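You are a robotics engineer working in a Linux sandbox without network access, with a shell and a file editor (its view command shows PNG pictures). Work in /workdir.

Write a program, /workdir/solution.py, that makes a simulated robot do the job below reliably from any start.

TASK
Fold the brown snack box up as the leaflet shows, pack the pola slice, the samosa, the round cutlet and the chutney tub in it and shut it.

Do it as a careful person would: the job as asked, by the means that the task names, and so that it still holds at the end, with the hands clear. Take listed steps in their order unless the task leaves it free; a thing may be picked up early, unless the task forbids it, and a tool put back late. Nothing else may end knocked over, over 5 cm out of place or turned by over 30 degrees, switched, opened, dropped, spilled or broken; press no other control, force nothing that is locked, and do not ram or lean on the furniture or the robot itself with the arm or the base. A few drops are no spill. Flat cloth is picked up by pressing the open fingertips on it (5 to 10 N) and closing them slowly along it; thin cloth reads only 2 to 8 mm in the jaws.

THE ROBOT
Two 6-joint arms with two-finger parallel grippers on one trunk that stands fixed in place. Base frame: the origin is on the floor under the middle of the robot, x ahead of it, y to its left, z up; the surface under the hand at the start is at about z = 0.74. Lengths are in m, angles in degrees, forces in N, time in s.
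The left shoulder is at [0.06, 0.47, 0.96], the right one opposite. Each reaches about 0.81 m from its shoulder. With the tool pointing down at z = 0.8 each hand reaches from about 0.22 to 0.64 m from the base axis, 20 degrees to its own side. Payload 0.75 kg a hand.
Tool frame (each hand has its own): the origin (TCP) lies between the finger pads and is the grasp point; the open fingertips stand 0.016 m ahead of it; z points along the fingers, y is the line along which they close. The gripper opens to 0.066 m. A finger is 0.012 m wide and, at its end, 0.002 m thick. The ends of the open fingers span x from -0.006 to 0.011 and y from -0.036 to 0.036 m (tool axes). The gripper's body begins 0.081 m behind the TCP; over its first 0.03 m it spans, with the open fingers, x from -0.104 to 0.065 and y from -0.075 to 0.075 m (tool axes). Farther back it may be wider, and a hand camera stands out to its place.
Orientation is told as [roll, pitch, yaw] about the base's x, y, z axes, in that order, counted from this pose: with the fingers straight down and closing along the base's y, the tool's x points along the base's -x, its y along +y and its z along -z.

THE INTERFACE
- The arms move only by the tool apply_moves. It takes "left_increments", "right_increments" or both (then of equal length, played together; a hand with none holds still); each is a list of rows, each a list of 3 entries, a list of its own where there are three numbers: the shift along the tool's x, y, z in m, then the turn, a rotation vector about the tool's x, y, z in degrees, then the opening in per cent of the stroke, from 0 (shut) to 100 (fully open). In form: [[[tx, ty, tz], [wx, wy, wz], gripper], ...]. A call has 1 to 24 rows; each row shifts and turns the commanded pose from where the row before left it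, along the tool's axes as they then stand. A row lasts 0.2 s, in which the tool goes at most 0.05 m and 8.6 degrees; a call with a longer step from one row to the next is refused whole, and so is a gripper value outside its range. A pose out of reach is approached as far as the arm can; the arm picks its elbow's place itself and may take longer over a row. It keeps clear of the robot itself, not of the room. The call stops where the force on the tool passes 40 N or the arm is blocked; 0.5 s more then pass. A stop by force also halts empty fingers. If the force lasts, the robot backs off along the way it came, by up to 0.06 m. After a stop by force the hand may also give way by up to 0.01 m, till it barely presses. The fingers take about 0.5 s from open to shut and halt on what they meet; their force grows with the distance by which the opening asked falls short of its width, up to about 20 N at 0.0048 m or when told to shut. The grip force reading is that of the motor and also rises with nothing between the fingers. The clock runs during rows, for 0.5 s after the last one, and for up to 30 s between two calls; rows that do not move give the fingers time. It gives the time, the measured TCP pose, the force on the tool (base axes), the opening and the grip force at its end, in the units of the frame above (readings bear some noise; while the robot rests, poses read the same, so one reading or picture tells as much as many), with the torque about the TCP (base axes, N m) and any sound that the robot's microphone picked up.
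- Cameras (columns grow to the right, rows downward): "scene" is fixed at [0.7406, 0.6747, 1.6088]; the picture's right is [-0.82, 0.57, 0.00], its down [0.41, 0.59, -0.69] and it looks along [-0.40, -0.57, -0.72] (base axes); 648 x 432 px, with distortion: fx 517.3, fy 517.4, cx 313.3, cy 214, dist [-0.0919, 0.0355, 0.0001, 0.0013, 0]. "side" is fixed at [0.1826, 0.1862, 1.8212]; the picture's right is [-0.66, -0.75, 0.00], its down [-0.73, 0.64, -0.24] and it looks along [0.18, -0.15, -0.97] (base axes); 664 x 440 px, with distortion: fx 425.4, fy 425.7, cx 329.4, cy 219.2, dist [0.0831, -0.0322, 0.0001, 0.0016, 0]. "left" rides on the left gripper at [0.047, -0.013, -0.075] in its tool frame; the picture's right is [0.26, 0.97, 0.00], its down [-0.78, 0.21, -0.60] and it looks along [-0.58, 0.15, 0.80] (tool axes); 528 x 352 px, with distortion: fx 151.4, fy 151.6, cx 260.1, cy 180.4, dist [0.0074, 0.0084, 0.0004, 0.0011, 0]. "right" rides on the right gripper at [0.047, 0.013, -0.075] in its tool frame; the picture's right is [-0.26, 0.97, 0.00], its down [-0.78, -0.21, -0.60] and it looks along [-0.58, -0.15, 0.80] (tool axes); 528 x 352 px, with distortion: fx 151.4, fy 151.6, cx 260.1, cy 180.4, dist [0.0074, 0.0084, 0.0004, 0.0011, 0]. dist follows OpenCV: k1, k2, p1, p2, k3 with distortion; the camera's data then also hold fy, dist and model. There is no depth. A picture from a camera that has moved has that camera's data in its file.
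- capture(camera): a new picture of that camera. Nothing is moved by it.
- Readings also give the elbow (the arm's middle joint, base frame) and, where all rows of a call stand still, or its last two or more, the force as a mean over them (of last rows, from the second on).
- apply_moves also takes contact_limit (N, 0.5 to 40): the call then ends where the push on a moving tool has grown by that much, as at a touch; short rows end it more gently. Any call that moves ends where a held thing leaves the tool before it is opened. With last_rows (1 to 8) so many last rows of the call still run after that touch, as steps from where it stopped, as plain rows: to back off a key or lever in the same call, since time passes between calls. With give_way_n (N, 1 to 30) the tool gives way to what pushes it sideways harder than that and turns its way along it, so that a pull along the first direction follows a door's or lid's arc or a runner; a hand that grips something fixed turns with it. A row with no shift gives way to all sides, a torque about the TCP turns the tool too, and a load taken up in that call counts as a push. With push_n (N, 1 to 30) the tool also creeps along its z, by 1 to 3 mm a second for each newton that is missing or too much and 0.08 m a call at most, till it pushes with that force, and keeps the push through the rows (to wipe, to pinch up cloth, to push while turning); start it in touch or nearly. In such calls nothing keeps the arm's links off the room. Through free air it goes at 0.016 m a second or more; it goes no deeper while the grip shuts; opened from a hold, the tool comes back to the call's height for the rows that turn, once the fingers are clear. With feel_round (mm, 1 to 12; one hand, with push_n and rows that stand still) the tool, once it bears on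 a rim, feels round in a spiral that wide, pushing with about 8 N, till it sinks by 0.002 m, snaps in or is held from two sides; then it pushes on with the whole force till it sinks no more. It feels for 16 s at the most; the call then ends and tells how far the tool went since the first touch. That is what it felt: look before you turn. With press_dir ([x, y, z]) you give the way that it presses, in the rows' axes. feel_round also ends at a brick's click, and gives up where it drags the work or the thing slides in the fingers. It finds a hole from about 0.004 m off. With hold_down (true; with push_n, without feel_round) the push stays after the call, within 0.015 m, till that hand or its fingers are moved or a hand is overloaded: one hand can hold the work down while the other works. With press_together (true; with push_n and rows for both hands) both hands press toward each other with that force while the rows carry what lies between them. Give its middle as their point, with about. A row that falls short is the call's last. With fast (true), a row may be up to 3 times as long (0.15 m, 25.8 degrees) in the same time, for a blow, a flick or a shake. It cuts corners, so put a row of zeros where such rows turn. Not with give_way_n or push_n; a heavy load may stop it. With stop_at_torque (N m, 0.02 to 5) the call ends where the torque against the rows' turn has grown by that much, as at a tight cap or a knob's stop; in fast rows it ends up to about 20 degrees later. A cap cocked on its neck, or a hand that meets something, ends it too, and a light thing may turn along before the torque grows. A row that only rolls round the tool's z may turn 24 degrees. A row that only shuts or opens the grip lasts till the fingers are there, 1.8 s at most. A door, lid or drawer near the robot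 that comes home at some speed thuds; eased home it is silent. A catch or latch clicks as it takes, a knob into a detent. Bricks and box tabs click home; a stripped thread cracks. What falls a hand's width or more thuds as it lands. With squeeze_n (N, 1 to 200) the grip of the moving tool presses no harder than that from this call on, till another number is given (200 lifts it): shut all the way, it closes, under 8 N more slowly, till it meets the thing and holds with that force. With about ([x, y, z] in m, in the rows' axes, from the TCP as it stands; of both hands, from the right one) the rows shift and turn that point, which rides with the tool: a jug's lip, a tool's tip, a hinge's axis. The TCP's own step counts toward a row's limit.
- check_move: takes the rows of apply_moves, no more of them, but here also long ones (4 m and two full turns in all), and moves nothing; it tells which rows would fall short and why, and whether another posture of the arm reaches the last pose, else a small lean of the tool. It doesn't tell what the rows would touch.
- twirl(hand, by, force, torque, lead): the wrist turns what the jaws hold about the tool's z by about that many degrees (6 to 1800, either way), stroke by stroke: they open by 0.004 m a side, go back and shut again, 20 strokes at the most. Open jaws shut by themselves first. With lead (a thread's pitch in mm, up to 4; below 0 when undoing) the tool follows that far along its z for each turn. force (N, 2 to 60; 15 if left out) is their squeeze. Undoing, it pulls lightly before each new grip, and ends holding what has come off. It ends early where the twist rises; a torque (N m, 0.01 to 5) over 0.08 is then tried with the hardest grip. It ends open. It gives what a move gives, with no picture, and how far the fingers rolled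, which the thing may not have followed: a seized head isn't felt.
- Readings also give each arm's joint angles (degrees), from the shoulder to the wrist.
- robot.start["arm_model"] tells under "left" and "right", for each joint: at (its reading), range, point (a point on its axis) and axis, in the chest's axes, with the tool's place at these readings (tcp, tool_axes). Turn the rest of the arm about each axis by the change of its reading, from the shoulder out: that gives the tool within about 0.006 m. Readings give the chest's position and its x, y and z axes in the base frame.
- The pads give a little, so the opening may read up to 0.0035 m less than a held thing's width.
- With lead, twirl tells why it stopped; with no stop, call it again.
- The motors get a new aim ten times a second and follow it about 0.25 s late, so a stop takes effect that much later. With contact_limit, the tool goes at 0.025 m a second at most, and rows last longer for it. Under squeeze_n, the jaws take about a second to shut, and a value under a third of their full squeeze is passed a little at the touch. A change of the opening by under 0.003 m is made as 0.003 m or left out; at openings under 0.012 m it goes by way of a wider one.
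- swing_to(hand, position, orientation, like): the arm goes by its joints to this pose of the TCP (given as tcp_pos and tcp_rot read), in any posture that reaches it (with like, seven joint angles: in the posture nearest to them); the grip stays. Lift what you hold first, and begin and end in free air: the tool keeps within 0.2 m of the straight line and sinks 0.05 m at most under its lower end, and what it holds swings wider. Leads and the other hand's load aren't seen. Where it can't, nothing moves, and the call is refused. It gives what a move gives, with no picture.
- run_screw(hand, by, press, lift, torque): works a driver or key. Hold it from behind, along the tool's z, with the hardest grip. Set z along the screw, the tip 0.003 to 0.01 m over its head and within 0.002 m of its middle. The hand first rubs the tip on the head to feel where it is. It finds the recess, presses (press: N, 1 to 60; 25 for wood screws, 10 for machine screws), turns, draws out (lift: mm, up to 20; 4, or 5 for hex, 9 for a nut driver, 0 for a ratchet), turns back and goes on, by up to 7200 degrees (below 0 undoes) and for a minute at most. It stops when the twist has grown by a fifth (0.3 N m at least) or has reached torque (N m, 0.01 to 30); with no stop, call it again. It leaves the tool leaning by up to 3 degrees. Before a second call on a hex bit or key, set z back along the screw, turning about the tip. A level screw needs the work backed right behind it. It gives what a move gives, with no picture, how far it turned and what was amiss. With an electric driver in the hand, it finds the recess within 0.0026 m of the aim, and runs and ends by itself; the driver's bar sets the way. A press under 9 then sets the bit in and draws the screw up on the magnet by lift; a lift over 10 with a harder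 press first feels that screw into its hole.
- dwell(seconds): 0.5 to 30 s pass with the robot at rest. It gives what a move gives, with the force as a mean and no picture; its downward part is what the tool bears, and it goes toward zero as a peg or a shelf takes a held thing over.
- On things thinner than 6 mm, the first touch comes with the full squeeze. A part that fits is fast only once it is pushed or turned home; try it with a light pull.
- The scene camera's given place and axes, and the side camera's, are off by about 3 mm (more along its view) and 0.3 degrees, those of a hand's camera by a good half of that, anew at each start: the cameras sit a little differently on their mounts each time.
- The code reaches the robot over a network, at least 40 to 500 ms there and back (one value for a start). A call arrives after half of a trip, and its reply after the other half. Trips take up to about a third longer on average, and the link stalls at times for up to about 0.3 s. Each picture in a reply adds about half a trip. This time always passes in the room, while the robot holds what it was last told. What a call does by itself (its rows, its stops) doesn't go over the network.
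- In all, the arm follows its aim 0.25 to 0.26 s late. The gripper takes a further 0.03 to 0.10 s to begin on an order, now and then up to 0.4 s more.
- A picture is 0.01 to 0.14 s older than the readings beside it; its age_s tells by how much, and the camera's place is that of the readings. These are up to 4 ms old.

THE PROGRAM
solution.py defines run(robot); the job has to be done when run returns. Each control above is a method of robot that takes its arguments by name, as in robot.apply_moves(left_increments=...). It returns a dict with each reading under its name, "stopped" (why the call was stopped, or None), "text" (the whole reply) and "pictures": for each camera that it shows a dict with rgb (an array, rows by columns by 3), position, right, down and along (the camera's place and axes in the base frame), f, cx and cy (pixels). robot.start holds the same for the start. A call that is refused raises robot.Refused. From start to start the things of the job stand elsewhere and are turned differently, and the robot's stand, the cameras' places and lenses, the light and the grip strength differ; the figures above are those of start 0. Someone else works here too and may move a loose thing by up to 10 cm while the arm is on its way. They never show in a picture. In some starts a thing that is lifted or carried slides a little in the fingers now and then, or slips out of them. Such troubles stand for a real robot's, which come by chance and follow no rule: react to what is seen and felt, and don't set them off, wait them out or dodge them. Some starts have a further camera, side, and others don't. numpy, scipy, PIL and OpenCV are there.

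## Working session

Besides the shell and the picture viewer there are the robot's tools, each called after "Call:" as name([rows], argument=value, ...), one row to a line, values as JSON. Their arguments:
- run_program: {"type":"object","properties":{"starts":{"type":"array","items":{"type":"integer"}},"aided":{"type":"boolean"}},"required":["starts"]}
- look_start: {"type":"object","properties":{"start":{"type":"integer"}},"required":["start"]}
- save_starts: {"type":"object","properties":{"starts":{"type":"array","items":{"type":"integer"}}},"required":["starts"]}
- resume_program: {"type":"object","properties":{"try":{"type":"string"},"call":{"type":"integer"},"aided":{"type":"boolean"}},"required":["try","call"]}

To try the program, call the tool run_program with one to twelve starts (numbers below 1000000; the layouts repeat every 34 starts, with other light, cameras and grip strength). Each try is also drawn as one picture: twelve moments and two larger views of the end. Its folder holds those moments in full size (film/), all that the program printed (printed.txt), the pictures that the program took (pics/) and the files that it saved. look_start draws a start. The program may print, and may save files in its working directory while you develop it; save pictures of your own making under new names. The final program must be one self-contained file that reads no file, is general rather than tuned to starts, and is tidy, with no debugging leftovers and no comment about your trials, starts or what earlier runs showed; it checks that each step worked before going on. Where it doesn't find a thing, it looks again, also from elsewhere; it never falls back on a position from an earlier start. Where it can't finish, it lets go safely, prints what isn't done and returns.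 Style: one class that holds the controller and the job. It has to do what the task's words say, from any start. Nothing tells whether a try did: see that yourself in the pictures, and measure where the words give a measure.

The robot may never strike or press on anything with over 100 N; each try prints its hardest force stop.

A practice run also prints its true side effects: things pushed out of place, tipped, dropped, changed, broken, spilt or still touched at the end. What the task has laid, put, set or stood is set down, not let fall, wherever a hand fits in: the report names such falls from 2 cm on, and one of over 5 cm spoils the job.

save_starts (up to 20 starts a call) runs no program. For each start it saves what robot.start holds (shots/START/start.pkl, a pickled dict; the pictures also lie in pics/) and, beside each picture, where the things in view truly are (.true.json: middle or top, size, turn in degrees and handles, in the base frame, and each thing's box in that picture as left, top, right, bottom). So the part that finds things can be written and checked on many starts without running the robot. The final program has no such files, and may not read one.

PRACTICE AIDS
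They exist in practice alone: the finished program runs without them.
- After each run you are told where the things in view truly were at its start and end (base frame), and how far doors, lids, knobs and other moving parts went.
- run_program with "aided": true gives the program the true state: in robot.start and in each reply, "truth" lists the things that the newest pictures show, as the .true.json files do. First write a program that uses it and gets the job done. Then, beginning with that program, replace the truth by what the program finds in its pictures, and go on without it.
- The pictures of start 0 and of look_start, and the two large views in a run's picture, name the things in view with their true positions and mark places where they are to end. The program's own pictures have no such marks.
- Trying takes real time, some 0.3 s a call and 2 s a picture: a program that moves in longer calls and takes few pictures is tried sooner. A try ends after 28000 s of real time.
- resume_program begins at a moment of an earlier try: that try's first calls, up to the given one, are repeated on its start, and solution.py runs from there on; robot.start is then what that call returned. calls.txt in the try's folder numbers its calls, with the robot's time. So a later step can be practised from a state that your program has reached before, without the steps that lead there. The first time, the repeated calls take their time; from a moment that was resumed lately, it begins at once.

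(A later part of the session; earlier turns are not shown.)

View /workdir/v/a.png

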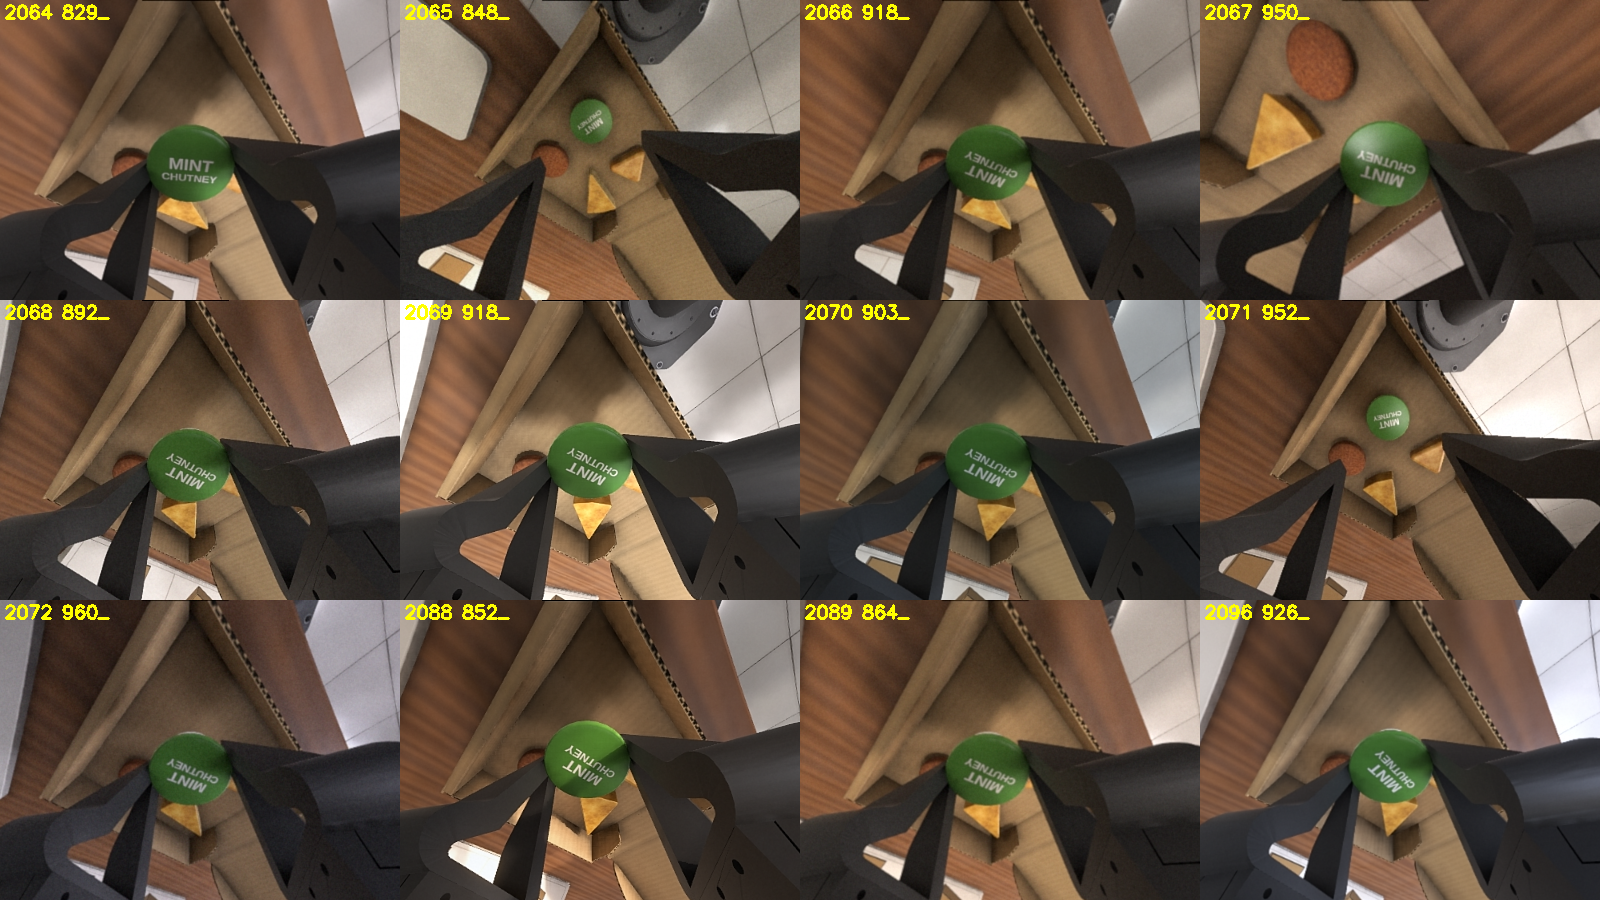

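View /workdir/v/b.png

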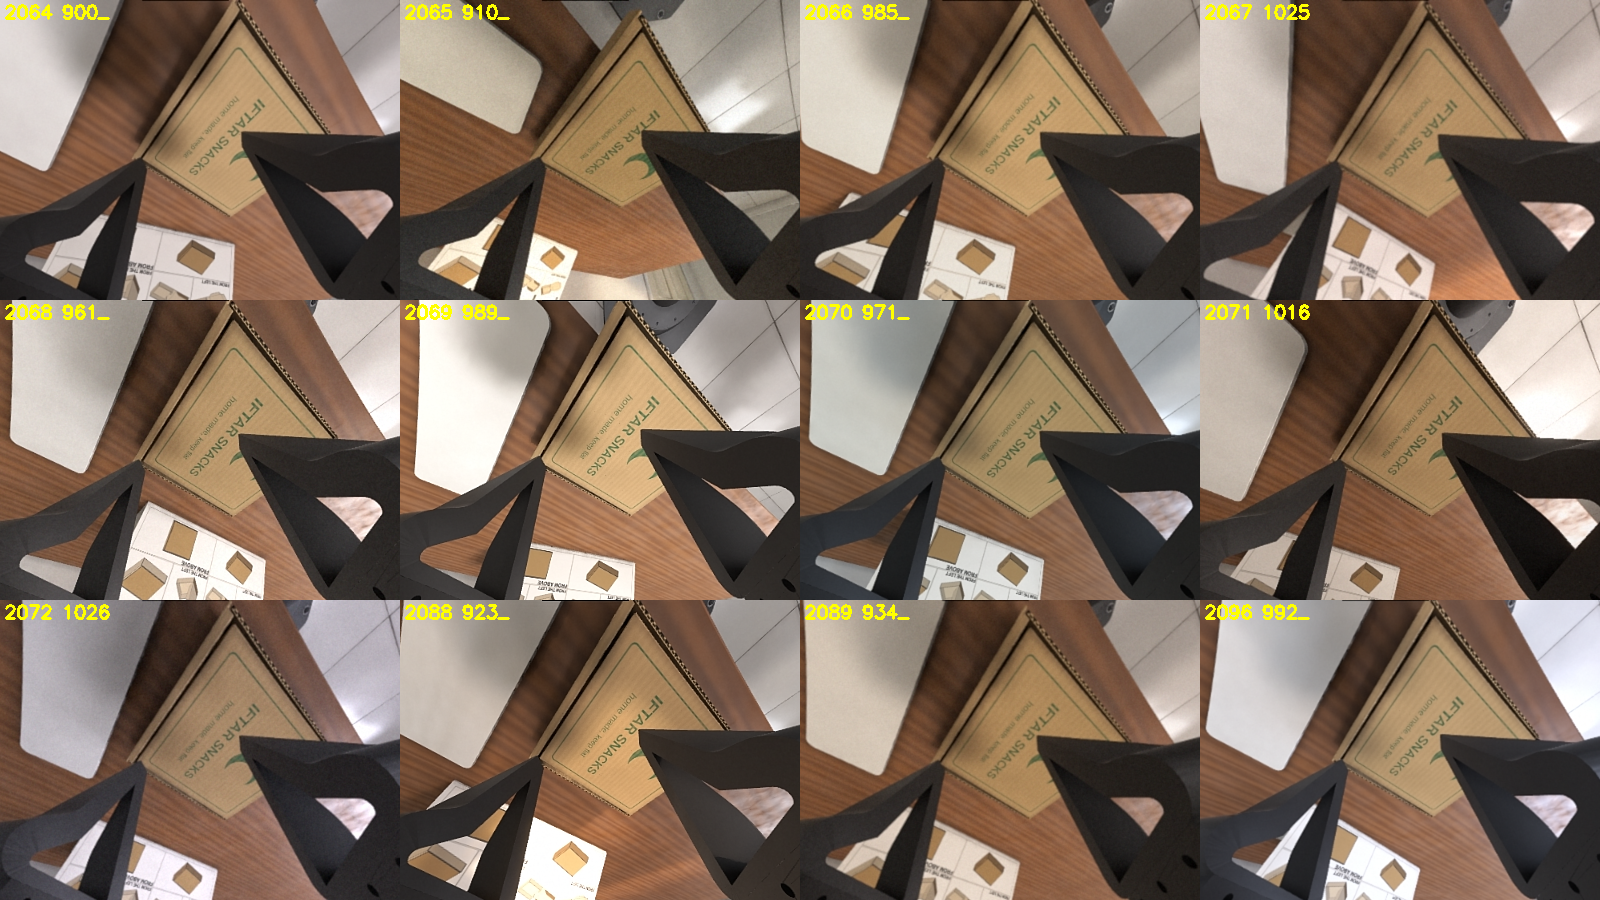

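Call:
run_program(starts=[2073,2074,2075,2076,2077,2078,2079,2080,2081,2082,2083,2084])

```text
start 2073: the program ran to its end; ended at 1434 s after 873 calls; force stops 0; side effects: none; picture: runs/168_start2073/film.png
truly, at the start (base frame, m): brown snack box middle [0.428, 0.066, 0.741], turned -15.0 degrees; pola slice middle [0.684, -0.278, 0.761], turned -100.0 degrees; brown snack box inside top [0.428, 0.068, 0.743], turned -15.0 degrees; samosa middle [0.603, -0.265, 0.759], turned -100.0 degrees; round cutlet middle [0.519, -0.25, 0.759], turned 80.0 degrees; chutney tub middle [0.438, -0.236, 0.761], turned -100.0 degrees; brown snack box left front ear middle [0.278, -0.026, 0.741], turned to -0.0 degrees (shut 90.0, open 0.0); brown snack box left side middle [0.311, 0.097, 0.741], turned to 0.0 degrees (shut 90.0, open 0.0); brown snack box front wall middle [0.395, -0.055, 0.741], turned to -0.0 degrees (shut 90.0, open 0.0); brown snack box wall top middle [0.388, -0.082, 0.741], turned to -0.0 degrees (shut 90.0, open 0.0); brown snack box inner wall middle [0.381, -0.108, 0.741], turned to 0.0 degrees (shut 90.0, open 0.0); small white board middle [0.561, -0.258, 0.745], turned -100.0 degrees; brown snack box left back ear middle [0.344, 0.218, 0.741], turned to 0.0 degrees (shut 90.0, open 0.0); brown snack box back wall middle [0.461, 0.188, 0.741], turned to -0.0 degrees (shut 90.0, open 0.0); brown snack box right front ear middle [0.511, -0.088, 0.741], turned to -0.0 degrees (shut 90.0, open 0.0); brown snack box right side middle [0.544, 0.035, 0.741], turned to 0.0 degrees (shut 90.0, open 0.0)
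truly, at the end (base frame, m): brown snack box middle [0.383, 0.032, 0.741], turned 0.0 degrees; brown snack box inside top [0.383, 0.033, 0.743], turned 0.0 degrees; samosa middle [0.349, 0.075, 0.752], turned -18.0 degrees; chutney tub middle [0.345, -0.008, 0.754], turned -55.0 degrees; small white board middle [0.561, -0.258, 0.745], turned -100.0 degrees; brown snack box wall top middle [0.384, -0.067, 0.79], turned to 81.5 degrees (shut 90.0, open 0.0); brown snack box left front ear middle [0.317, -0.067, 0.766], turned to 89.6 degrees (shut 90.0, open 0.0)
truly, parts that move: brown snack box left front ear turns from 90 (shut) to 0 (open) degrees: -0 at the start, -35.6 to 153.8 on the way, 89.6 at the end; brown snack box left side turns from 90 (shut) to 0 (open) degrees: 0 at the start, -0.2 to 148.4 on the way, 89.6 at the end; brown snack box front wall turns from 90 (shut) to 0 (open) degrees: -0 at the start, -0.2 to 90.6 on the way, 89.6 at the end; brown snack box wall top turns from 90 (shut) to 0 (open) degrees: -0 at the start, -0.1 to 97.2 on the way, 81.5 at the end; brown snack box inner wall turns from 90 (shut) to 0 (open) degrees: 0 at the start, -0.6 to 111.9 on the way, 98.8 at the end; brown snack box left back ear turns from 90 (shut) to 0 (open) degrees: 0 at the start, -35.5 to 159.3 on the way, 90.2 at the end; brown snack box back wall turns from 90 (shut) to 0 (open) degrees: -0 at the start, -0.5 to 90.5 on the way, 87.5 at the end; brown snack box right front ear turns from 90 (shut) to 0 (open) degrees: -0 at the start, -39.9 to 153 on the way, 89.6 at the end
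The box is folded, packed and shut.

start 2074: the program ran to its end; ended at 1483 s after 938 calls; force stops 0; side effects: none; picture: runs/168_start2074/film.png
truly, at the start (base frame, m): brown snack box middle [0.388, 0.13, 0.741], turned 22.0 degrees; pola slice middle [0.659, -0.175, 0.761], turned -89.0 degrees; brown snack box inside top [0.387, 0.132, 0.743], turned 22.0 degrees; samosa middle [0.577, -0.178, 0.759], turned -89.0 degrees; round cutlet middle [0.492, -0.18, 0.759], turned 91.0 degrees; chutney tub middle [0.409, -0.182, 0.761], turned -89.0 degrees; small white board middle [0.534, -0.179, 0.745], turned -89.0 degrees; brown snack box left front ear middle [0.322, -0.033, 0.741], turned to -0.0 degrees (shut 90.0, open 0.0); brown snack box inner wall middle [0.454, -0.037, 0.741], turned to 0.0 degrees (shut 90.0, open 0.0); brown snack box left side middle [0.275, 0.086, 0.741], turned to 0.0 degrees (shut 90.0, open 0.0); brown snack box wall top middle [0.444, -0.012, 0.741], turned to -0.0 degrees (shut 90.0, open 0.0); brown snack box front wall middle [0.434, 0.013, 0.741], turned to -0.0 degrees (shut 90.0, open 0.0); brown snack box back wall middle [0.341, 0.247, 0.741], turned to -0.0 degrees (shut 90.0, open 0.0); brown snack box left back ear middle [0.23, 0.202, 0.741], turned to 0.0 degrees (shut 90.0, open 0.0); brown snack box right side middle [0.5, 0.174, 0.741], turned to 0.0 degrees (shut 90.0, open 0.0); brown snack box right front ear middle [0.547, 0.056, 0.741], turned to -0.0 degrees (shut 90.0, open 0.0)
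truly, at the end (base frame, m): brown snack box middle [0.389, 0.033, 0.741], turned 0.0 degrees; brown snack box inside top [0.389, 0.035, 0.743], turned 0.0 degrees; samosa middle [0.34, 0.075, 0.752], turned 30.0 degrees; round cutlet middle [0.433, -0.009, 0.752], turned 17.0 degrees; chutney tub middle [0.352, -0.007, 0.754], turned -59.0 degrees; green napkin middle [0.638, -0.414, 0.763], its own corners [[0.653, -0.417, 0.741], [0.671, -0.31, 0.741], [0.606, -0.345, 0.754], [0.621, -0.533, 0.741]], 23% lying open; small white board middle [0.536, -0.178, 0.745], turned -88.0 degrees; brown snack box wall top middle [0.39, -0.065, 0.79], turned to 80.0 degrees (shut 90.0, open 0.0)
truly, parts that move: brown snack box left front ear turns from 90 (shut) to 0 (open) degrees: -0 at the start, -47.1 to 152.7 on the way, 89.6 at the end; brown snack box inner wall turns from 90 (shut) to 0 (open) degrees: 0 at the start, -0.2 to 110 on the way, 99.1 at the end; brown snack box left side turns from 90 (shut) to 0 (open) degrees: 0 at the start, 0 to 151.6 on the way, 89.6 at the end; brown snack box wall top turns from 90 (shut) to 0 (open) degrees: -0 at the start, -1 to 97.8 on the way, 80 at the end; brown snack box front wall turns from 90 (shut) to 0 (open) degrees: -0 at the start, -0.2 to 90.5 on the way, 89.5 at the end; brown snack box back wall turns from 90 (shut) to 0 (open) degrees: -0 at the start, -0.7 to 90.5 on the way, 87.5 at the end; brown snack box left back ear turns from 90 (shut) to 0 (open) degrees: 0 at the start, -47 to 156.7 on the way, 90 at the end; brown snack box right side turns from 90 (shut) to 0 (open) degrees: 0 at the start, 0 to 148.3 on the way, 89.6 at the end
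The box is folded, packed and shut.

start 2075: the program ran to its end; ended at 1575 s after 903 calls; force stops 0; side effects: none; picture: runs/168_start2075/film.png
truly, at the start (base frame, m): brown snack box middle [0.453, 0.095, 0.741], turned -8.0 degrees; pola slice middle [0.338, -0.275, 0.761], turned 97.0 degrees; brown snack box inside top [0.453, 0.097, 0.743], turned -8.0 degrees; samosa middle [0.42, -0.265, 0.759], turned 97.0 degrees; round cutlet middle [0.504, -0.255, 0.759], turned -83.0 degrees; chutney tub middle [0.587, -0.245, 0.761], turned 97.0 degrees; small white board middle [0.462, -0.26, 0.745], turned 97.0 degrees; brown snack box left side middle [0.333, 0.113, 0.741], turned to 0.0 degrees (shut 90.0, open 0.0); brown snack box left front ear middle [0.315, -0.013, 0.741], turned to -0.0 degrees (shut 90.0, open 0.0); brown snack box left back ear middle [0.352, 0.237, 0.741], turned to 0.0 degrees (shut 90.0, open 0.0); brown snack box front wall middle [0.434, -0.029, 0.741], turned to -0.0 degrees (shut 90.0, open 0.0); brown snack box wall top middle [0.43, -0.056, 0.741], turned to -0.0 degrees (shut 90.0, open 0.0); brown snack box inner wall middle [0.426, -0.083, 0.741], turned to 0.0 degrees (shut 90.0, open 0.0); brown snack box back wall middle [0.471, 0.22, 0.741], turned to -0.0 degrees (shut 90.0, open 0.0); green napkin middle [0.588, -0.464, 0.763], its own corners [[0.603, -0.467, 0.741], [0.621, -0.36, 0.741], [0.556, -0.395, 0.754], [0.571, -0.583, 0.741]], 23% lying open; brown snack box right side middle [0.572, 0.078, 0.741], turned to 0.0 degrees (shut 90.0, open 0.0)
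truly, at the end (base frame, m): brown snack box middle [0.392, 0.028, 0.741], turned 1.0 degrees; pola slice middle [0.425, 0.064, 0.754], turned 57.0 degrees; brown snack box inside top [0.392, 0.03, 0.743], turned 1.0 degrees; samosa middle [0.356, 0.07, 0.752], turned -12.0 degrees; small white board middle [0.462, -0.26, 0.745], turned 97.0 degrees; green napkin middle [0.588, -0.464, 0.763], its own corners [[0.603, -0.467, 0.741], [0.621, -0.36, 0.741], [0.556, -0.395, 0.754], [0.571, -0.583, 0.741]], 23% lying open; brown snack box wall top middle [0.393, -0.07, 0.79], turned to 81.5 degrees (shut 90.0, open 0.0)
truly, parts that move: brown snack box left side turns from 90 (shut) to 0 (open) degrees: 0 at the start, 0 to 155.4 on the way, 89.8 at the end; brown snack box left front ear turns from 90 (shut) to 0 (open) degrees: -0 at the start, -61.1 to 151.7 on the way, 89.6 at the end; brown snack box left back ear turns from 90 (shut) to 0 (open) degrees: 0 at the start, -61.1 to 155 on the way, 90 at the end; brown snack box front wall turns from 90 (shut) to 0 (open) degrees: -0 at the start, -0.2 to 90.5 on the way, 89.5 at the end; brown snack box wall top turns from 90 (shut) to 0 (open) degrees: -0 at the start, -1 to 98.1 on the way, 81.5 at the end; brown snack box inner wall turns from 90 (shut) to 0 (open) degrees: 0 at the start, 0 to 110.1 on the way, 98.8 at the end; brown snack box back wall turns from 90 (shut) to 0 (open) degrees: -0 at the start, -1 to 90.5 on the way, 87.5 at the end; brown snack box right side turns from 90 (shut) to 0 (open) degrees: 0 at the start, 0 to 148.6 on the way, 89.6 at the end
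The box is folded, packed and shut.

start 2076: the program ran to its end; ended at 1579 s after 899 calls; force stops 0; side effects: none; picture: runs/168_start2076/film.png
truly, at the start (base frame, m): brown snack box middle [0.443, 0.119, 0.741], turned 10.0 degrees; pola slice middle [0.556, -0.198, 0.761], turned -77.0 degrees; brown snack box inside top [0.443, 0.121, 0.743], turned 10.0 degrees; samosa middle [0.476, -0.218, 0.759], turned -77.0 degrees; round cutlet middle [0.394, -0.237, 0.759], turned 103.0 degrees; chutney tub middle [0.313, -0.256, 0.761], turned -77.0 degrees; brown snack box left side middle [0.324, 0.098, 0.741], turned to 0.0 degrees (shut 90.0, open 0.0); small white board middle [0.435, -0.227, 0.745], turned -77.0 degrees; brown snack box left front ear middle [0.346, -0.027, 0.741], turned to -0.0 degrees (shut 90.0, open 0.0); brown snack box front wall middle [0.465, -0.005, 0.741], turned to -0.0 degrees (shut 90.0, open 0.0); brown snack box left back ear middle [0.303, 0.222, 0.741], turned to 0.0 degrees (shut 90.0, open 0.0); brown snack box wall top middle [0.47, -0.032, 0.741], turned to -0.0 degrees (shut 90.0, open 0.0); brown snack box inner wall middle [0.474, -0.058, 0.741], turned to 0.0 degrees (shut 90.0, open 0.0); brown snack box back wall middle [0.422, 0.243, 0.741], turned to -0.0 degrees (shut 90.0, open 0.0); brown snack box right side middle [0.562, 0.14, 0.741], turned to 0.0 degrees (shut 90.0, open 0.0); green napkin middle [0.638, -0.414, 0.763], its own corners [[0.653, -0.417, 0.741], [0.671, -0.31, 0.741], [0.606, -0.345, 0.754], [0.621, -0.533, 0.741]], 23% lying open
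truly, at the end (base frame, m): brown snack box middle [0.385, 0.025, 0.741], turned 1.0 degrees; pola slice middle [0.431, 0.075, 0.754], turned -137.0 degrees; brown snack box inside top [0.385, 0.027, 0.743], turned 1.0 degrees; round cutlet middle [0.431, -0.015, 0.752], turned -33.0 degrees; chutney tub middle [0.35, -0.009, 0.754], turned -62.0 degrees; small white board middle [0.435, -0.227, 0.745], turned -77.0 degrees; green napkin middle [0.638, -0.414, 0.763], its own corners [[0.653, -0.417, 0.741], [0.671, -0.31, 0.741], [0.606, -0.345, 0.754], [0.621, -0.533, 0.741]], 23% lying open; brown snack box wall top middle [0.386, -0.073, 0.79], turned to 81.3 degrees (shut 90.0, open 0.0); brown snack box left front ear middle [0.319, -0.074, 0.766], turned to 89.6 degrees (shut 90.0, open 0.0)
truly, parts that move: brown snack box left side turns from 90 (shut) to 0 (open) degrees: 0 at the start, 0 to 148.3 on the way, 89.6 at the end; brown snack box left front ear turns from 90 (shut) to 0 (open) degrees: -0 at the start, -35.2 to 152.5 on the way, 89.6 at the end; brown snack box front wall turns from 90 (shut) to 0 (open) degrees: -0 at the start, -0.3 to 90.5 on the way, 89.6 at the end; brown snack box left back ear turns from 90 (shut) to 0 (open) degrees: 0 at the start, -35.2 to 157.6 on the way, 90.1 at the end; brown snack box wall top turns from 90 (shut) to 0 (open) degrees: -0 at the start, -0.1 to 97.8 on the way, 81.3 at the end; brown snack box inner wall turns from 90 (shut) to 0 (open) degrees: 0 at the start, -0.5 to 109.3 on the way, 98.9 at the end; brown snack box back wall turns from 90 (shut) to 0 (open) degrees: -0 at the start, -1.1 to 90.5 on the way, 87.5 at the end; brown snack box right side turns from 90 (shut) to 0 (open) degrees: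 0 at the start, 0 to 149.7 on the way, 89.6 at the end
The box is folded, packed and shut.

start 2077: the program ran to its end; ended at 1587 s after 1031 calls; force stops 1, the hardest at 40 N; side effects: none; picture: runs/168_start2077/film.png
truly, at the start (base frame, m): brown snack box middle [0.351, 0.114, 0.741], turned 0.0 degrees; pola slice middle [0.344, -0.199, 0.761], turned 71.0 degrees; brown snack box inside top [0.351, 0.115, 0.743], turned 0.0 degrees; samosa middle [0.422, -0.225, 0.759], turned 71.0 degrees; round cutlet middle [0.502, -0.253, 0.759], turned -109.0 degrees; chutney tub middle [0.58, -0.28, 0.761], turned 71.0 degrees; brown snack box front wall middle [0.35, -0.012, 0.741], turned to -0.0 degrees (shut 90.0, open 0.0); brown snack box wall top middle [0.35, -0.04, 0.741], turned to -0.0 degrees (shut 90.0, open 0.0); brown snack box left side middle [0.23, 0.114, 0.741], turned to 0.0 degrees (shut 90.0, open 0.0); small white board middle [0.462, -0.239, 0.745], turned 71.0 degrees; brown snack box right side middle [0.471, 0.113, 0.741], turned to 0.0 degrees (shut 90.0, open 0.0); brown snack box inner wall middle [0.35, -0.066, 0.741], turned to 0.0 degrees (shut 90.0, open 0.0); brown snack box left front ear middle [0.23, -0.013, 0.741], turned to -0.0 degrees (shut 90.0, open 0.0); brown snack box right front ear middle [0.471, -0.014, 0.741], turned to -0.0 degrees (shut 90.0, open 0.0); brown snack box back wall middle [0.351, 0.239, 0.741], turned to -0.0 degrees (shut 90.0, open 0.0); brown snack box left back ear middle [0.231, 0.239, 0.741], turned to 0.0 degrees (shut 90.0, open 0.0)
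truly, at the end (base frame, m): brown snack box middle [0.382, 0.031, 0.741], turned 0.0 degrees; pola slice middle [0.422, 0.073, 0.754], turned -93.0 degrees; brown snack box inside top [0.382, 0.032, 0.743], turned 0.0 degrees; samosa middle [0.422, -0.225, 0.759], turned 71.0 degrees; round cutlet middle [0.502, -0.253, 0.759], turned -109.0 degrees; chutney tub middle [0.58, -0.28, 0.761], turned 71.0 degrees; brown snack box lid flap middle [0.383, 0.344, 0.88], turned to 55.1 degrees (shut 90.0, open 0.0); small white board middle [0.462, -0.239, 0.745], turned 71.0 degrees; green napkin middle [0.588, -0.463, 0.763], its own corners [[0.603, -0.467, 0.741], [0.621, -0.36, 0.741], [0.556, -0.395, 0.754], [0.571, -0.583, 0.741]], 23% lying open; brown snack box left lid wing middle [0.29, 0.251, 0.832], turned to 88.0 degrees (shut 90.0, open 0.0); brown snack box lid middle [0.383, 0.258, 0.813], turned to -1.4 degrees (shut 90.0, open 0.0); brown snack box right lid wing middle [0.473, 0.251, 0.831], turned to 93.9 degrees (shut 90.0, open 0.0); brown snack box wall top middle [0.382, -0.068, 0.79], turned to 79.9 degrees (shut 90.0, open 0.0)
truly, parts that move: brown snack box front wall turns from 90 (shut) to 0 (open) degrees: -0 at the start, -0.2 to 90.5 on the way, 89.5 at the end; brown snack box wall top turns from 90 (shut) to 0 (open) degrees: -0 at the start, -0.9 to 97.8 on the way, 79.9 at the end; brown snack box left side turns from 90 (shut) to 0 (open) degrees: 0 at the start, 0 to 149.5 on the way, 89.1 at the end; brown snack box right side turns from 90 (shut) to 0 (open) degrees: 0 at the start, 0 to 141.2 on the way, 88.7 at the end; brown snack box inner wall turns from 90 (shut) to 0 (open) degrees: 0 at the start, -0.1 to 109.9 on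 the way, 99.1 at the end; brown snack box left front ear turns from 90 (shut) to 0 (open) degrees: -0 at the start, -39.8 to 152 on the way, 89.6 at the end; brown snack box right front ear turns from 90 (shut) to 0 (open) degrees: -0 at the start, -13.8 to 151.9 on the way, 89.6 at the end; brown snack box back wall turns from 90 (shut) to 0 (open) degrees: -0 at the start, -0.5 to 88 on the way, 30.8 at the end
Stopped because the pola slice is not in the fingers. Not done: packing the pola slice, packing the samosa, packing the round cutlet, packing the chutney tub, shutting the lid.

start 2078: the program ran to its end; ended at 1370 s after 866 calls; force stops 1, the hardest at 40 N; side effects: none; picture: runs/168_start2078/film.png
truly, at the start (base frame, m): brown snack box middle [0.41, 0.144, 0.741], turned -25.0 degrees; pola slice middle [0.382, -0.2, 0.761], turned 85.0 degrees; brown snack box inside top [0.411, 0.145, 0.743], turned -25.0 degrees; samosa middle [0.464, -0.207, 0.759], turned 85.0 degrees; round cutlet middle [0.548, -0.214, 0.759], turned -95.0 degrees; chutney tub middle [0.631, -0.221, 0.761], turned 85.0 degrees; brown snack box front wall middle [0.357, 0.03, 0.741], turned to -0.0 degrees (shut 90.0, open 0.0); small white board middle [0.506, -0.21, 0.745], turned 85.0 degrees; brown snack box wall top middle [0.345, 0.005, 0.741], turned to -0.0 degrees (shut 90.0, open 0.0); brown snack box left front ear middle [0.247, 0.079, 0.741], turned to -0.0 degrees (shut 90.0, open 0.0); brown snack box left side middle [0.301, 0.195, 0.741], turned to 0.0 degrees (shut 90.0, open 0.0); brown snack box inner wall middle [0.334, -0.019, 0.741], turned to 0.0 degrees (shut 90.0, open 0.0); brown snack box right front ear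 middle [0.465, -0.023, 0.741], turned to -0.0 degrees (shut 90.0, open 0.0); green napkin middle [0.638, -0.414, 0.763], its own corners [[0.653, -0.417, 0.741], [0.671, -0.31, 0.741], [0.606, -0.345, 0.754], [0.621, -0.533, 0.741]], 23% lying open; brown snack box right side middle [0.519, 0.092, 0.741], turned to 0.0 degrees (shut 90.0, open 0.0); brown snack box back wall middle [0.463, 0.258, 0.741], turned to -0.0 degrees (shut 90.0, open 0.0)
truly, at the end (base frame, m): brown snack box middle [0.386, 0.026, 0.741], turned 1.0 degrees; pola slice middle [0.425, 0.068, 0.754], turned -93.0 degrees; brown snack box inside top [0.386, 0.028, 0.743], turned 1.0 degrees; round cutlet middle [0.431, -0.021, 0.752], turned 175.0 degrees; small white board middle [0.506, -0.21, 0.745], turned 85.0 degrees; green napkin middle [0.638, -0.414, 0.763], its own corners [[0.653, -0.417, 0.741], [0.671, -0.31, 0.741], [0.606, -0.345, 0.754], [0.621, -0.533, 0.741]], 23% lying open; brown snack box wall top middle [0.387, -0.072, 0.79], turned to 80.3 degrees (shut 90.0, open 0.0); brown snack box left front ear middle [0.319, -0.073, 0.766], turned to 89.6 degrees (shut 90.0, open 0.0); brown snack box front wall middle [0.387, -0.075, 0.766], turned to 89.5 degrees (shut 90.0, open 0.0)
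truly, parts that move: brown snack box front wall turns from 90 (shut) to 0 (open) degrees: -0 at the start, -0.2 to 90.6 on the way, 89.5 at the end; brown snack box wall top turns from 90 (shut) to 0 (open) degrees: -0 at the start, -1 to 97.9 on the way, 80.3 at the end; brown snack box left front ear turns from 90 (shut) to 0 (open) degrees: -0 at the start, -32 to 152.9 on the way, 89.6 at the end; brown snack box left side turns from 90 (shut) to 0 (open) degrees: 0 at the start, 0 to 148.1 on the way, 89.5 at the end; brown snack box inner wall turns from 90 (shut) to 0 (open) degrees: 0 at the start, 0 to 110 on the way, 98.7 at the end; brown snack box right front ear turns from 90 (shut) to 0 (open) degrees: -0 at the start, -28.1 to 151.5 on the way, 89.6 at the end; brown snack box right side turns from 90 (shut) to 0 (open) degrees: 0 at the start, 0 to 147.1 on the way, 89.5 at the end; brown snack box back wall turns from 90 (shut) to 0 (open) degrees: -0 at the start, -0.7 to 90.5 on the way, 87.5 at the end
The box is folded, packed and shut.

start 2079: the program ran to its end; ended at 1732 s after 904 calls; force stops 1, the hardest at 40 N; side effects: none; picture: runs/168_start2079/film.png
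truly, at the start (base frame, m): brown snack box middle [0.431, 0.117, 0.741], turned 8.0 degrees; pola slice middle [0.438, -0.215, 0.761], turned 83.0 degrees; brown snack box inside top [0.431, 0.119, 0.743], turned 8.0 degrees; samosa middle [0.52, -0.224, 0.759], turned 83.0 degrees; round cutlet middle [0.604, -0.235, 0.759], turned -97.0 degrees; chutney tub middle [0.686, -0.245, 0.761], turned 83.0 degrees; brown snack box left side middle [0.311, 0.101, 0.741], turned to 0.0 degrees (shut 90.0, open 0.0); brown snack box left front ear middle [0.329, -0.025, 0.741], turned to -0.0 degrees (shut 90.0, open 0.0); brown snack box front wall middle [0.448, -0.007, 0.741], turned to -0.0 degrees (shut 90.0, open 0.0); brown snack box wall top middle [0.452, -0.034, 0.741], turned to -0.0 degrees (shut 90.0, open 0.0); brown snack box left back ear middle [0.294, 0.225, 0.741], turned to 0.0 degrees (shut 90.0, open 0.0); brown snack box inner wall middle [0.456, -0.061, 0.741], turned to 0.0 degrees (shut 90.0, open 0.0); brown snack box back wall middle [0.414, 0.242, 0.741], turned to -0.0 degrees (shut 90.0, open 0.0); brown snack box right side middle [0.55, 0.134, 0.741], turned to 0.0 degrees (shut 90.0, open 0.0); brown snack box right front ear middle [0.568, 0.008, 0.741], turned to -0.0 degrees (shut 90.0, open 0.0); brown snack box right back ear middle [0.533, 0.258, 0.741], turned to 0.0 degrees (shut 90.0, open 0.0)
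truly, at the end (base frame, m): brown snack box middle [0.39, 0.016, 0.741], turned 1.0 degrees; pola slice middle [0.421, 0.05, 0.754], turned 60.0 degrees; brown snack box inside top [0.39, 0.018, 0.743], turned 1.0 degrees; round cutlet middle [0.435, -0.021, 0.752], turned -96.0 degrees; small white board middle [0.568, -0.231, 0.745], turned 83.0 degrees; brown snack box wall top middle [0.393, -0.082, 0.79], turned to 81.2 degrees (shut 90.0, open 0.0); brown snack box left front ear middle [0.325, -0.084, 0.766], turned to 89.6 degrees (shut 90.0, open 0.0); brown snack box front wall middle [0.393, -0.086, 0.766], turned to 89.5 degrees (shut 90.0, open 0.0); brown snack box inner wall middle [0.392, -0.079, 0.767], turned to 97.9 degrees (shut 90.0, open 0.0); brown snack box lid flap middle [0.392, -0.074, 0.767], turned to 86.3 degrees (shut 90.0, open 0.0)
truly, parts that move: brown snack box left side turns from 90 (shut) to 0 (open) degrees: 0 at the start, 0 to 146.9 on the way, 89.4 at the end; brown snack box left front ear turns from 90 (shut) to 0 (open) degrees: -0 at the start, -27.9 to 153.2 on the way, 89.6 at the end; brown snack box front wall turns from 90 (shut) to 0 (open) degrees: -0 at the start, -0.2 to 90.6 on the way, 89.5 at the end; brown snack box wall top turns from 90 (shut) to 0 (open) degrees: -0 at the start, -1 to 97.3 on the way, 81.2 at the end; brown snack box left back ear turns from 90 (shut) to 0 (open) degrees: 0 at the start, -27.9 to 157.4 on the way, 89.7 at the end; brown snack box inner wall turns from 90 (shut) to 0 (open) degrees: 0 at the start, -0.1 to 115.1 on the way, 97.9 at the end; brown snack box back wall turns from 90 (shut) to 0 (open) degrees: -0 at the start, -0.8 to 90.5 on the way, 87.5 at the end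; brown snack box right side turns from 90 (shut) to 0 (open) degrees: 0 at the start, 0 to 149.4 on the way, 89.4 at the end
The box is folded, packed and shut.

start 2080: the program ran to its end; ended at 1418 s after 921 calls; force stops 2, the hardest at 40 N; side effects: none; picture: runs/168_start2080/film.png
truly, at the start (base frame, m): brown snack box middle [0.349, 0.02, 0.741], turned -9.0 degrees; pola slice middle [0.59, -0.346, 0.761], turned -91.0 degrees; brown snack box inside top [0.349, 0.022, 0.743], turned -9.0 degrees; samosa middle [0.507, -0.345, 0.759], turned -91.0 degrees; round cutlet middle [0.423, -0.344, 0.759], turned 89.0 degrees; chutney tub middle [0.34, -0.342, 0.761], turned -91.0 degrees; brown snack box left side middle [0.23, 0.038, 0.741], turned to 0.0 degrees (shut 90.0, open 0.0); brown snack box left front ear middle [0.211, -0.088, 0.741], turned to -0.0 degrees (shut 90.0, open 0.0); brown snack box front wall middle [0.33, -0.105, 0.741], turned to -0.0 degrees (shut 90.0, open 0.0); brown snack box wall top middle [0.326, -0.132, 0.741], turned to -0.0 degrees (shut 90.0, open 0.0); small white board middle [0.465, -0.345, 0.745], turned -91.0 degrees; brown snack box inner wall middle [0.322, -0.158, 0.741], turned to 0.0 degrees (shut 90.0, open 0.0); brown snack box left back ear middle [0.248, 0.162, 0.741], turned to 0.0 degrees (shut 90.0, open 0.0); brown snack box back wall middle [0.368, 0.144, 0.741], turned to -0.0 degrees (shut 90.0, open 0.0); brown snack box right side middle [0.468, 0.002, 0.741], turned to 0.0 degrees (shut 90.0, open 0.0); brown snack box right front ear middle [0.449, -0.124, 0.741], turned to -0.0 degrees (shut 90.0, open 0.0)
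truly, at the end (base frame, m): brown snack box middle [0.379, 0.026, 0.741], turned 0.0 degrees; brown snack box inside top [0.379, 0.027, 0.743], turned 0.0 degrees; samosa middle [0.337, 0.065, 0.752], turned 104.0 degrees; round cutlet middle [0.418, -0.016, 0.752], turned -32.0 degrees; chutney tub middle [0.34, -0.014, 0.754], turned -61.0 degrees; small white board middle [0.465, -0.345, 0.745], turned -91.0 degrees; green napkin middle [0.538, -0.514, 0.763], its own corners [[0.553, -0.517, 0.741], [0.571, -0.41, 0.741], [0.506, -0.445, 0.754], [0.521, -0.633, 0.741]], 23% lying open; brown snack box wall top middle [0.378, -0.073, 0.79], turned to 81.5 degrees (shut 90.0, open 0.0); brown snack box front wall middle [0.378, -0.076, 0.766], turned to 89.5 degrees (shut 90.0, open 0.0)
truly, parts that move: brown snack box left side turns from 90 (shut) to 0 (open) degrees: 0 at the start, 0 to 150.1 on the way, 89.6 at the end; brown snack box left front ear turns from 90 (shut) to 0 (open) degrees: -0 at the start, -42.2 to 152.3 on the way, 89.6 at the end; brown snack box front wall turns from 90 (shut) to 0 (open) degrees: -0 at the start, -0.4 to 90.6 on the way, 89.5 at the end; brown snack box wall top turns from 90 (shut) to 0 (open) degrees: -0 at the start, -1 to 98.1 on the way, 81.5 at the end; brown snack box inner wall turns from 90 (shut) to 0 (open) degrees: 0 at the start, -0.1 to 110.5 on the way, 98.8 at the end; brown snack box left back ear turns from 90 (shut) to 0 (open) degrees: 0 at the start, -42.2 to 157.7 on the way, 89.4 at the end; brown snack box back wall turns from 90 (shut) to 0 (open) degrees: -0 at the start, -0.6 to 90.5 on the way, 87.5 at the end; brown snack box right side turns from 90 (shut) to 0 (open) degrees: 0 at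 the start, 0 to 149.7 on the way, 89.6 at the end
The box is folded, packed and shut.

start 2081: the program ran to its end; ended at 1413 s after 893 calls; force stops 0; side effects: none; picture: runs/168_start2081/film.png
truly, at the start (base frame, m): brown snack box middle [0.364, 0.141, 0.741], turned -1.0 degrees; pola slice middle [0.557, -0.161, 0.761], turned -72.0 degrees; brown snack box inside top [0.364, 0.143, 0.743], turned -1.0 degrees; samosa middle [0.478, -0.187, 0.759], turned -72.0 degrees; round cutlet middle [0.398, -0.212, 0.759], turned 108.0 degrees; chutney tub middle [0.319, -0.237, 0.761], turned -72.0 degrees; small white board middle [0.438, -0.2, 0.745], turned -72.0 degrees; brown snack box left front ear middle [0.24, 0.017, 0.741], turned to -0.0 degrees (shut 90.0, open 0.0); brown snack box left side middle [0.243, 0.144, 0.741], turned to 0.0 degrees (shut 90.0, open 0.0); brown snack box front wall middle [0.361, 0.016, 0.741], turned to -0.0 degrees (shut 90.0, open 0.0); brown snack box wall top middle [0.36, -0.012, 0.741], turned to -0.0 degrees (shut 90.0, open 0.0); brown snack box inner wall middle [0.36, -0.039, 0.741], turned to 0.0 degrees (shut 90.0, open 0.0); brown snack box right front ear middle [0.481, 0.011, 0.741], turned to -0.0 degrees (shut 90.0, open 0.0); brown snack box left back ear middle [0.246, 0.269, 0.741], turned to 0.0 degrees (shut 90.0, open 0.0); brown snack box right side middle [0.484, 0.139, 0.741], turned to 0.0 degrees (shut 90.0, open 0.0); brown snack box back wall middle [0.366, 0.267, 0.741], turned to -0.0 degrees (shut 90.0, open 0.0)
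truly, at the end (base frame, m): brown snack box middle [0.382, 0.024, 0.741], turned 0.0 degrees; pola slice middle [0.419, 0.071, 0.754], turned -99.0 degrees; brown snack box inside top [0.382, 0.025, 0.743], turned 0.0 degrees; round cutlet middle [0.421, -0.018, 0.752], turned -43.0 degrees; chutney tub middle [0.344, -0.017, 0.754], turned -58.0 degrees; green napkin middle [0.588, -0.414, 0.763], its own corners [[0.603, -0.417, 0.741], [0.621, -0.31, 0.741], [0.556, -0.345, 0.754], [0.571, -0.533, 0.741]], 23% lying open; small white board middle [0.445, -0.196, 0.745], turned -72.0 degrees; brown snack box wall top middle [0.383, -0.075, 0.79], turned to 79.9 degrees (shut 90.0, open 0.0); brown snack box left front ear middle [0.315, -0.075, 0.766], turned to 89.6 degrees (shut 90.0, open 0.0); brown snack box front wall middle [0.383, -0.078, 0.766], turned to 89.5 degrees (shut 90.0, open 0.0)
truly, parts that move: brown snack box left front ear turns from 90 (shut) to 0 (open) degrees: -0 at the start, -27.9 to 152.7 on the way, 89.6 at the end; brown snack box left side turns from 90 (shut) to 0 (open) degrees: 0 at the start, 0 to 146.8 on the way, 89.6 at the end; brown snack box front wall turns from 90 (shut) to 0 (open) degrees: -0 at the start, -0.2 to 90.7 on the way, 89.5 at the end; brown snack box wall top turns from 90 (shut) to 0 (open) degrees: -0 at the start, -1.1 to 97.3 on the way, 79.9 at the end; brown snack box inner wall turns from 90 (shut) to 0 (open) degrees: 0 at the start, 0 to 110.2 on the way, 99.1 at the end; brown snack box right front ear turns from 90 (shut) to 0 (open) degrees: -0 at the start, -27.9 to 151 on the way, 89.6 at the end; brown snack box left back ear turns from 90 (shut) to 0 (open) degrees: 0 at the start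, -27.9 to 157.1 on the way, 89.7 at the end; brown snack box right side turns from 90 (shut) to 0 (open) degrees: 0 at the start, 0 to 146.6 on the way, 89.6 at the end
The box is folded, packed and shut.

start 2082: the program ran to its end; ended at 1658 s after 939 calls; force stops 3, the hardest at 40 N; side effects: none; picture: runs/168_start2082/film.png
truly, at the start (base frame, m): brown snack box middle [0.432, 0.145, 0.741], turned 23.0 degrees; pola slice middle [0.533, -0.151, 0.761], turned -89.0 degrees; brown snack box inside top [0.431, 0.147, 0.743], turned 23.0 degrees; samosa middle [0.45, -0.152, 0.759], turned -89.0 degrees; round cutlet middle [0.366, -0.153, 0.759], turned 91.0 degrees; chutney tub middle [0.283, -0.154, 0.761], turned -89.0 degrees; small white board middle [0.408, -0.153, 0.745], turned -89.0 degrees; brown snack box left side middle [0.321, 0.097, 0.741], turned to 0.0 degrees (shut 90.0, open 0.0); brown snack box left back ear middle [0.271, 0.212, 0.741], turned to 0.0 degrees (shut 90.0, open 0.0); brown snack box left front ear middle [0.372, -0.02, 0.741], turned to -0.0 degrees (shut 90.0, open 0.0); brown snack box back wall middle [0.381, 0.26, 0.741], turned to -0.0 degrees (shut 90.0, open 0.0); brown snack box inner wall middle [0.503, -0.02, 0.741], turned to 0.0 degrees (shut 90.0, open 0.0); brown snack box wall top middle [0.493, 0.005, 0.741], turned to -0.0 degrees (shut 90.0, open 0.0); brown snack box front wall middle [0.482, 0.03, 0.741], turned to -0.0 degrees (shut 90.0, open 0.0); brown snack box left lid wing middle [0.23, 0.33, 0.741], turned to 0.0 degrees (shut 90.0, open 0.0); brown snack box lid middle [0.333, 0.371, 0.741], turned to 0.0 degrees (shut 90.0, open 0.0)
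truly, at the end (base frame, m): brown snack box middle [0.388, 0.058, 0.741], turned 1.0 degrees; pola slice middle [0.435, 0.107, 0.754], turned -130.0 degrees; brown snack box inside top [0.388, 0.06, 0.743], turned 1.0 degrees; round cutlet middle [0.43, 0.011, 0.752], turned -31.0 degrees; chutney tub middle [0.348, 0.016, 0.754], turned -89.0 degrees; small white board middle [0.407, -0.152, 0.745], turned -89.0 degrees; green napkin middle [0.638, -0.413, 0.763], its own corners [[0.653, -0.417, 0.741], [0.671, -0.31, 0.741], [0.606, -0.345, 0.754], [0.621, -0.533, 0.741]], 23% lying open
truly, parts that move: brown snack box left side turns from 90 (shut) to 0 (open) degrees: 0 at the start, 0 to 147.6 on the way, 89.6 at the end; brown snack box left back ear turns from 90 (shut) to 0 (open) degrees: 0 at the start, -31.5 to 157.7 on the way, 89.7 at the end; brown snack box left front ear turns from 90 (shut) to 0 (open) degrees: -0 at the start, -31.6 to 154.2 on the way, 89.6 at the end; brown snack box back wall turns from 90 (shut) to 0 (open) degrees: -0 at the start, -0.5 to 90.5 on the way, 87.5 at the end; brown snack box inner wall turns from 90 (shut) to 0 (open) degrees: 0 at the start, -0.1 to 112.4 on the way, 98.4 at the end; brown snack box wall top turns from 90 (shut) to 0 (open) degrees: -0 at the start, -1.2 to 97.9 on the way, 81.8 at the end; brown snack box front wall turns from 90 (shut) to 0 (open) degrees: -0 at the start, -0.3 to 90.6 on the way, 89.5 at the end; brown snack box left lid wing turns from 90 (shut) to 0 (open) degrees: 0 at the start, 0 to 163.7 on the way, 88.9 at the end
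The box is folded, packed and shut.

start 2083: the program ran to its end; ended at 1826 s after 896 calls; force stops 0; side effects: none; picture: runs/168_start2083/film.png
truly, at the start (base frame, m): brown snack box middle [0.369, 0.126, 0.741], turned 6.0 degrees; pola slice middle [0.287, -0.21, 0.761], turned 96.0 degrees; brown snack box inside top [0.369, 0.127, 0.743], turned 6.0 degrees; samosa middle [0.369, -0.2, 0.759], turned 96.0 degrees; round cutlet middle [0.453, -0.191, 0.759], turned -84.0 degrees; chutney tub middle [0.536, -0.183, 0.761], turned 96.0 degrees; brown snack box front wall middle [0.381, 0.0, 0.741], turned to -0.0 degrees (shut 90.0, open 0.0); brown snack box left side middle [0.249, 0.114, 0.741], turned to 0.0 degrees (shut 90.0, open 0.0); brown snack box wall top middle [0.384, -0.027, 0.741], turned to -0.0 degrees (shut 90.0, open 0.0); brown snack box left front ear middle [0.262, -0.013, 0.741], turned to -0.0 degrees (shut 90.0, open 0.0); small white board middle [0.411, -0.196, 0.745], turned 96.0 degrees; brown snack box inner wall middle [0.387, -0.054, 0.741], turned to 0.0 degrees (shut 90.0, open 0.0); brown snack box right side middle [0.489, 0.137, 0.741], turned to 0.0 degrees (shut 90.0, open 0.0); brown snack box back wall middle [0.357, 0.251, 0.741], turned to -0.0 degrees (shut 90.0, open 0.0); brown snack box right front ear middle [0.502, 0.011, 0.741], turned to -0.0 degrees (shut 90.0, open 0.0); brown snack box left back ear middle [0.237, 0.239, 0.741], turned to 0.0 degrees (shut 90.0, open 0.0)
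truly, at the end (base frame, m): brown snack box middle [0.385, 0.027, 0.741], turned -1.0 degrees; pola slice middle [0.426, 0.071, 0.754], turned -95.0 degrees; brown snack box inside top [0.385, 0.029, 0.743], turned -1.0 degrees; samosa middle [0.35, 0.072, 0.752], turned -14.0 degrees; chutney tub middle [0.347, -0.01, 0.754], turned 124.0 degrees; green napkin middle [0.588, -0.464, 0.763], its own corners [[0.603, -0.467, 0.741], [0.621, -0.36, 0.741], [0.556, -0.395, 0.754], [0.571, -0.583, 0.741]], 23% lying open; small white board middle [0.412, -0.196, 0.745], turned 96.0 degrees; brown snack box wall top middle [0.384, -0.071, 0.79], turned to 81.1 degrees (shut 90.0, open 0.0)
truly, parts that move: brown snack box front wall turns from 90 (shut) to 0 (open) degrees: -0 at the start, -0.2 to 90.5 on the way, 89.6 at the end; brown snack box left side turns from 90 (shut) to 0 (open) degrees: 0 at the start, 0 to 154.6 on the way, 89.7 at the end; brown snack box wall top turns from 90 (shut) to 0 (open) degrees: -0 at the start, -0.1 to 97.2 on the way, 81.1 at the end; brown snack box left front ear turns from 90 (shut) to 0 (open) degrees: -0 at the start, -58.6 to 152 on the way, 89.6 at the end; brown snack box inner wall turns from 90 (shut) to 0 (open) degrees: 0 at the start, 0 to 110.5 on the way, 99.2 at the end; brown snack box right side turns from 90 (shut) to 0 (open) degrees: 0 at the start, 0 to 149.1 on the way, 89.6 at the end; brown snack box back wall turns from 90 (shut) to 0 (open) degrees: -0 at the start, -0.8 to 90.5 on the way, 87.5 at the end; brown snack box right front ear turns from 90 (shut) to 0 (open) degrees: -0 at the start, -36 to 153 on the way, 89.6 at the end
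The box is folded, packed and shut.

start 2084: the program ran to its end; ended at 1500 s after 901 calls; force stops 0; side effects: none; picture: runs/168_start2084/film.png
truly, at the start (base frame, m): brown snack box middle [0.409, 0.177, 0.741], turned 23.0 degrees; pola slice middle [0.555, -0.202, 0.761], turned -93.0 degrees; brown snack box inside top [0.409, 0.179, 0.743], turned 23.0 degrees; samosa middle [0.473, -0.198, 0.759], turned -93.0 degrees; round cutlet middle [0.388, -0.193, 0.759], turned 87.0 degrees; chutney tub middle [0.305, -0.189, 0.761], turned -93.0 degrees; small white board middle [0.43, -0.196, 0.745], turned -93.0 degrees; brown snack box left side middle [0.298, 0.13, 0.741], turned to 0.0 degrees (shut 90.0, open 0.0); brown snack box left front ear middle [0.347, 0.013, 0.741], turned to -0.0 degrees (shut 90.0, open 0.0); brown snack box front wall middle [0.458, 0.061, 0.741], turned to -0.0 degrees (shut 90.0, open 0.0); brown snack box wall top middle [0.469, 0.036, 0.741], turned to -0.0 degrees (shut 90.0, open 0.0); brown snack box left back ear middle [0.25, 0.246, 0.741], turned to 0.0 degrees (shut 90.0, open 0.0); brown snack box inner wall middle [0.479, 0.011, 0.741], turned to 0.0 degrees (shut 90.0, open 0.0); brown snack box back wall middle [0.361, 0.293, 0.741], turned to -0.0 degrees (shut 90.0, open 0.0); brown snack box right side middle [0.521, 0.224, 0.741], turned to 0.0 degrees (shut 90.0, open 0.0); brown snack box right front ear middle [0.57, 0.106, 0.741], turned to -0.0 degrees (shut 90.0, open 0.0)
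truly, at the end (base frame, m): brown snack box middle [0.383, 0.032, 0.741], turned 0.0 degrees; pola slice middle [0.435, 0.083, 0.754], turned -119.0 degrees; brown snack box inside top [0.383, 0.034, 0.743], turned 0.0 degrees; round cutlet middle [0.424, -0.011, 0.752], turned -64.0 degrees; chutney tub middle [0.345, -0.007, 0.754], turned -79.0 degrees; small white board middle [0.43, -0.195, 0.745], turned -93.0 degrees; green napkin middle [0.638, -0.413, 0.763], its own corners [[0.653, -0.417, 0.741], [0.671, -0.31, 0.741], [0.606, -0.345, 0.754], [0.621, -0.533, 0.741]], 23% lying open; brown snack box wall top middle [0.383, -0.066, 0.79], turned to 80.6 degrees (shut 90.0, open 0.0); brown snack box left front ear middle [0.315, -0.066, 0.766], turned to 89.6 degrees (shut 90.0, open 0.0); brown snack box front wall middle [0.383, -0.07, 0.766], turned to 89.5 degrees (shut 90.0, open 0.0)
truly, parts that move: brown snack box left side turns from 90 (shut) to 0 (open) degrees: 0 at the start, 0 to 146.9 on the way, 89.6 at the end; brown snack box left front ear turns from 90 (shut) to 0 (open) degrees: -0 at the start, -27.9 to 153.4 on the way, 89.6 at the end; brown snack box front wall turns from 90 (shut) to 0 (open) degrees: -0 at the start, -0.2 to 90.9 on the way, 89.5 at the end; brown snack box wall top turns from 90 (shut) to 0 (open) degrees: -0 at the start, -0.9 to 97.9 on the way, 80.6 at the end; brown snack box left back ear turns from 90 (shut) to 0 (open) degrees: 0 at the start, -27.9 to 157.7 on the way, 89.6 at the end; brown snack box inner wall turns from 90 (shut) to 0 (open) degrees: 0 at the start, -0.5 to 109.2 on the way, 98.7 at the end; brown snack box back wall turns from 90 (shut) to 0 (open) degrees: -0 at the start,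 -0.7 to 90.5 on the way, 87.5 at the end; brown snack box right side turns from 90 (shut) to 0 (open) degrees: 0 at the start, 0 to 146.7 on the way, 89.6 at the end
The box is folded, packed and shut.
```

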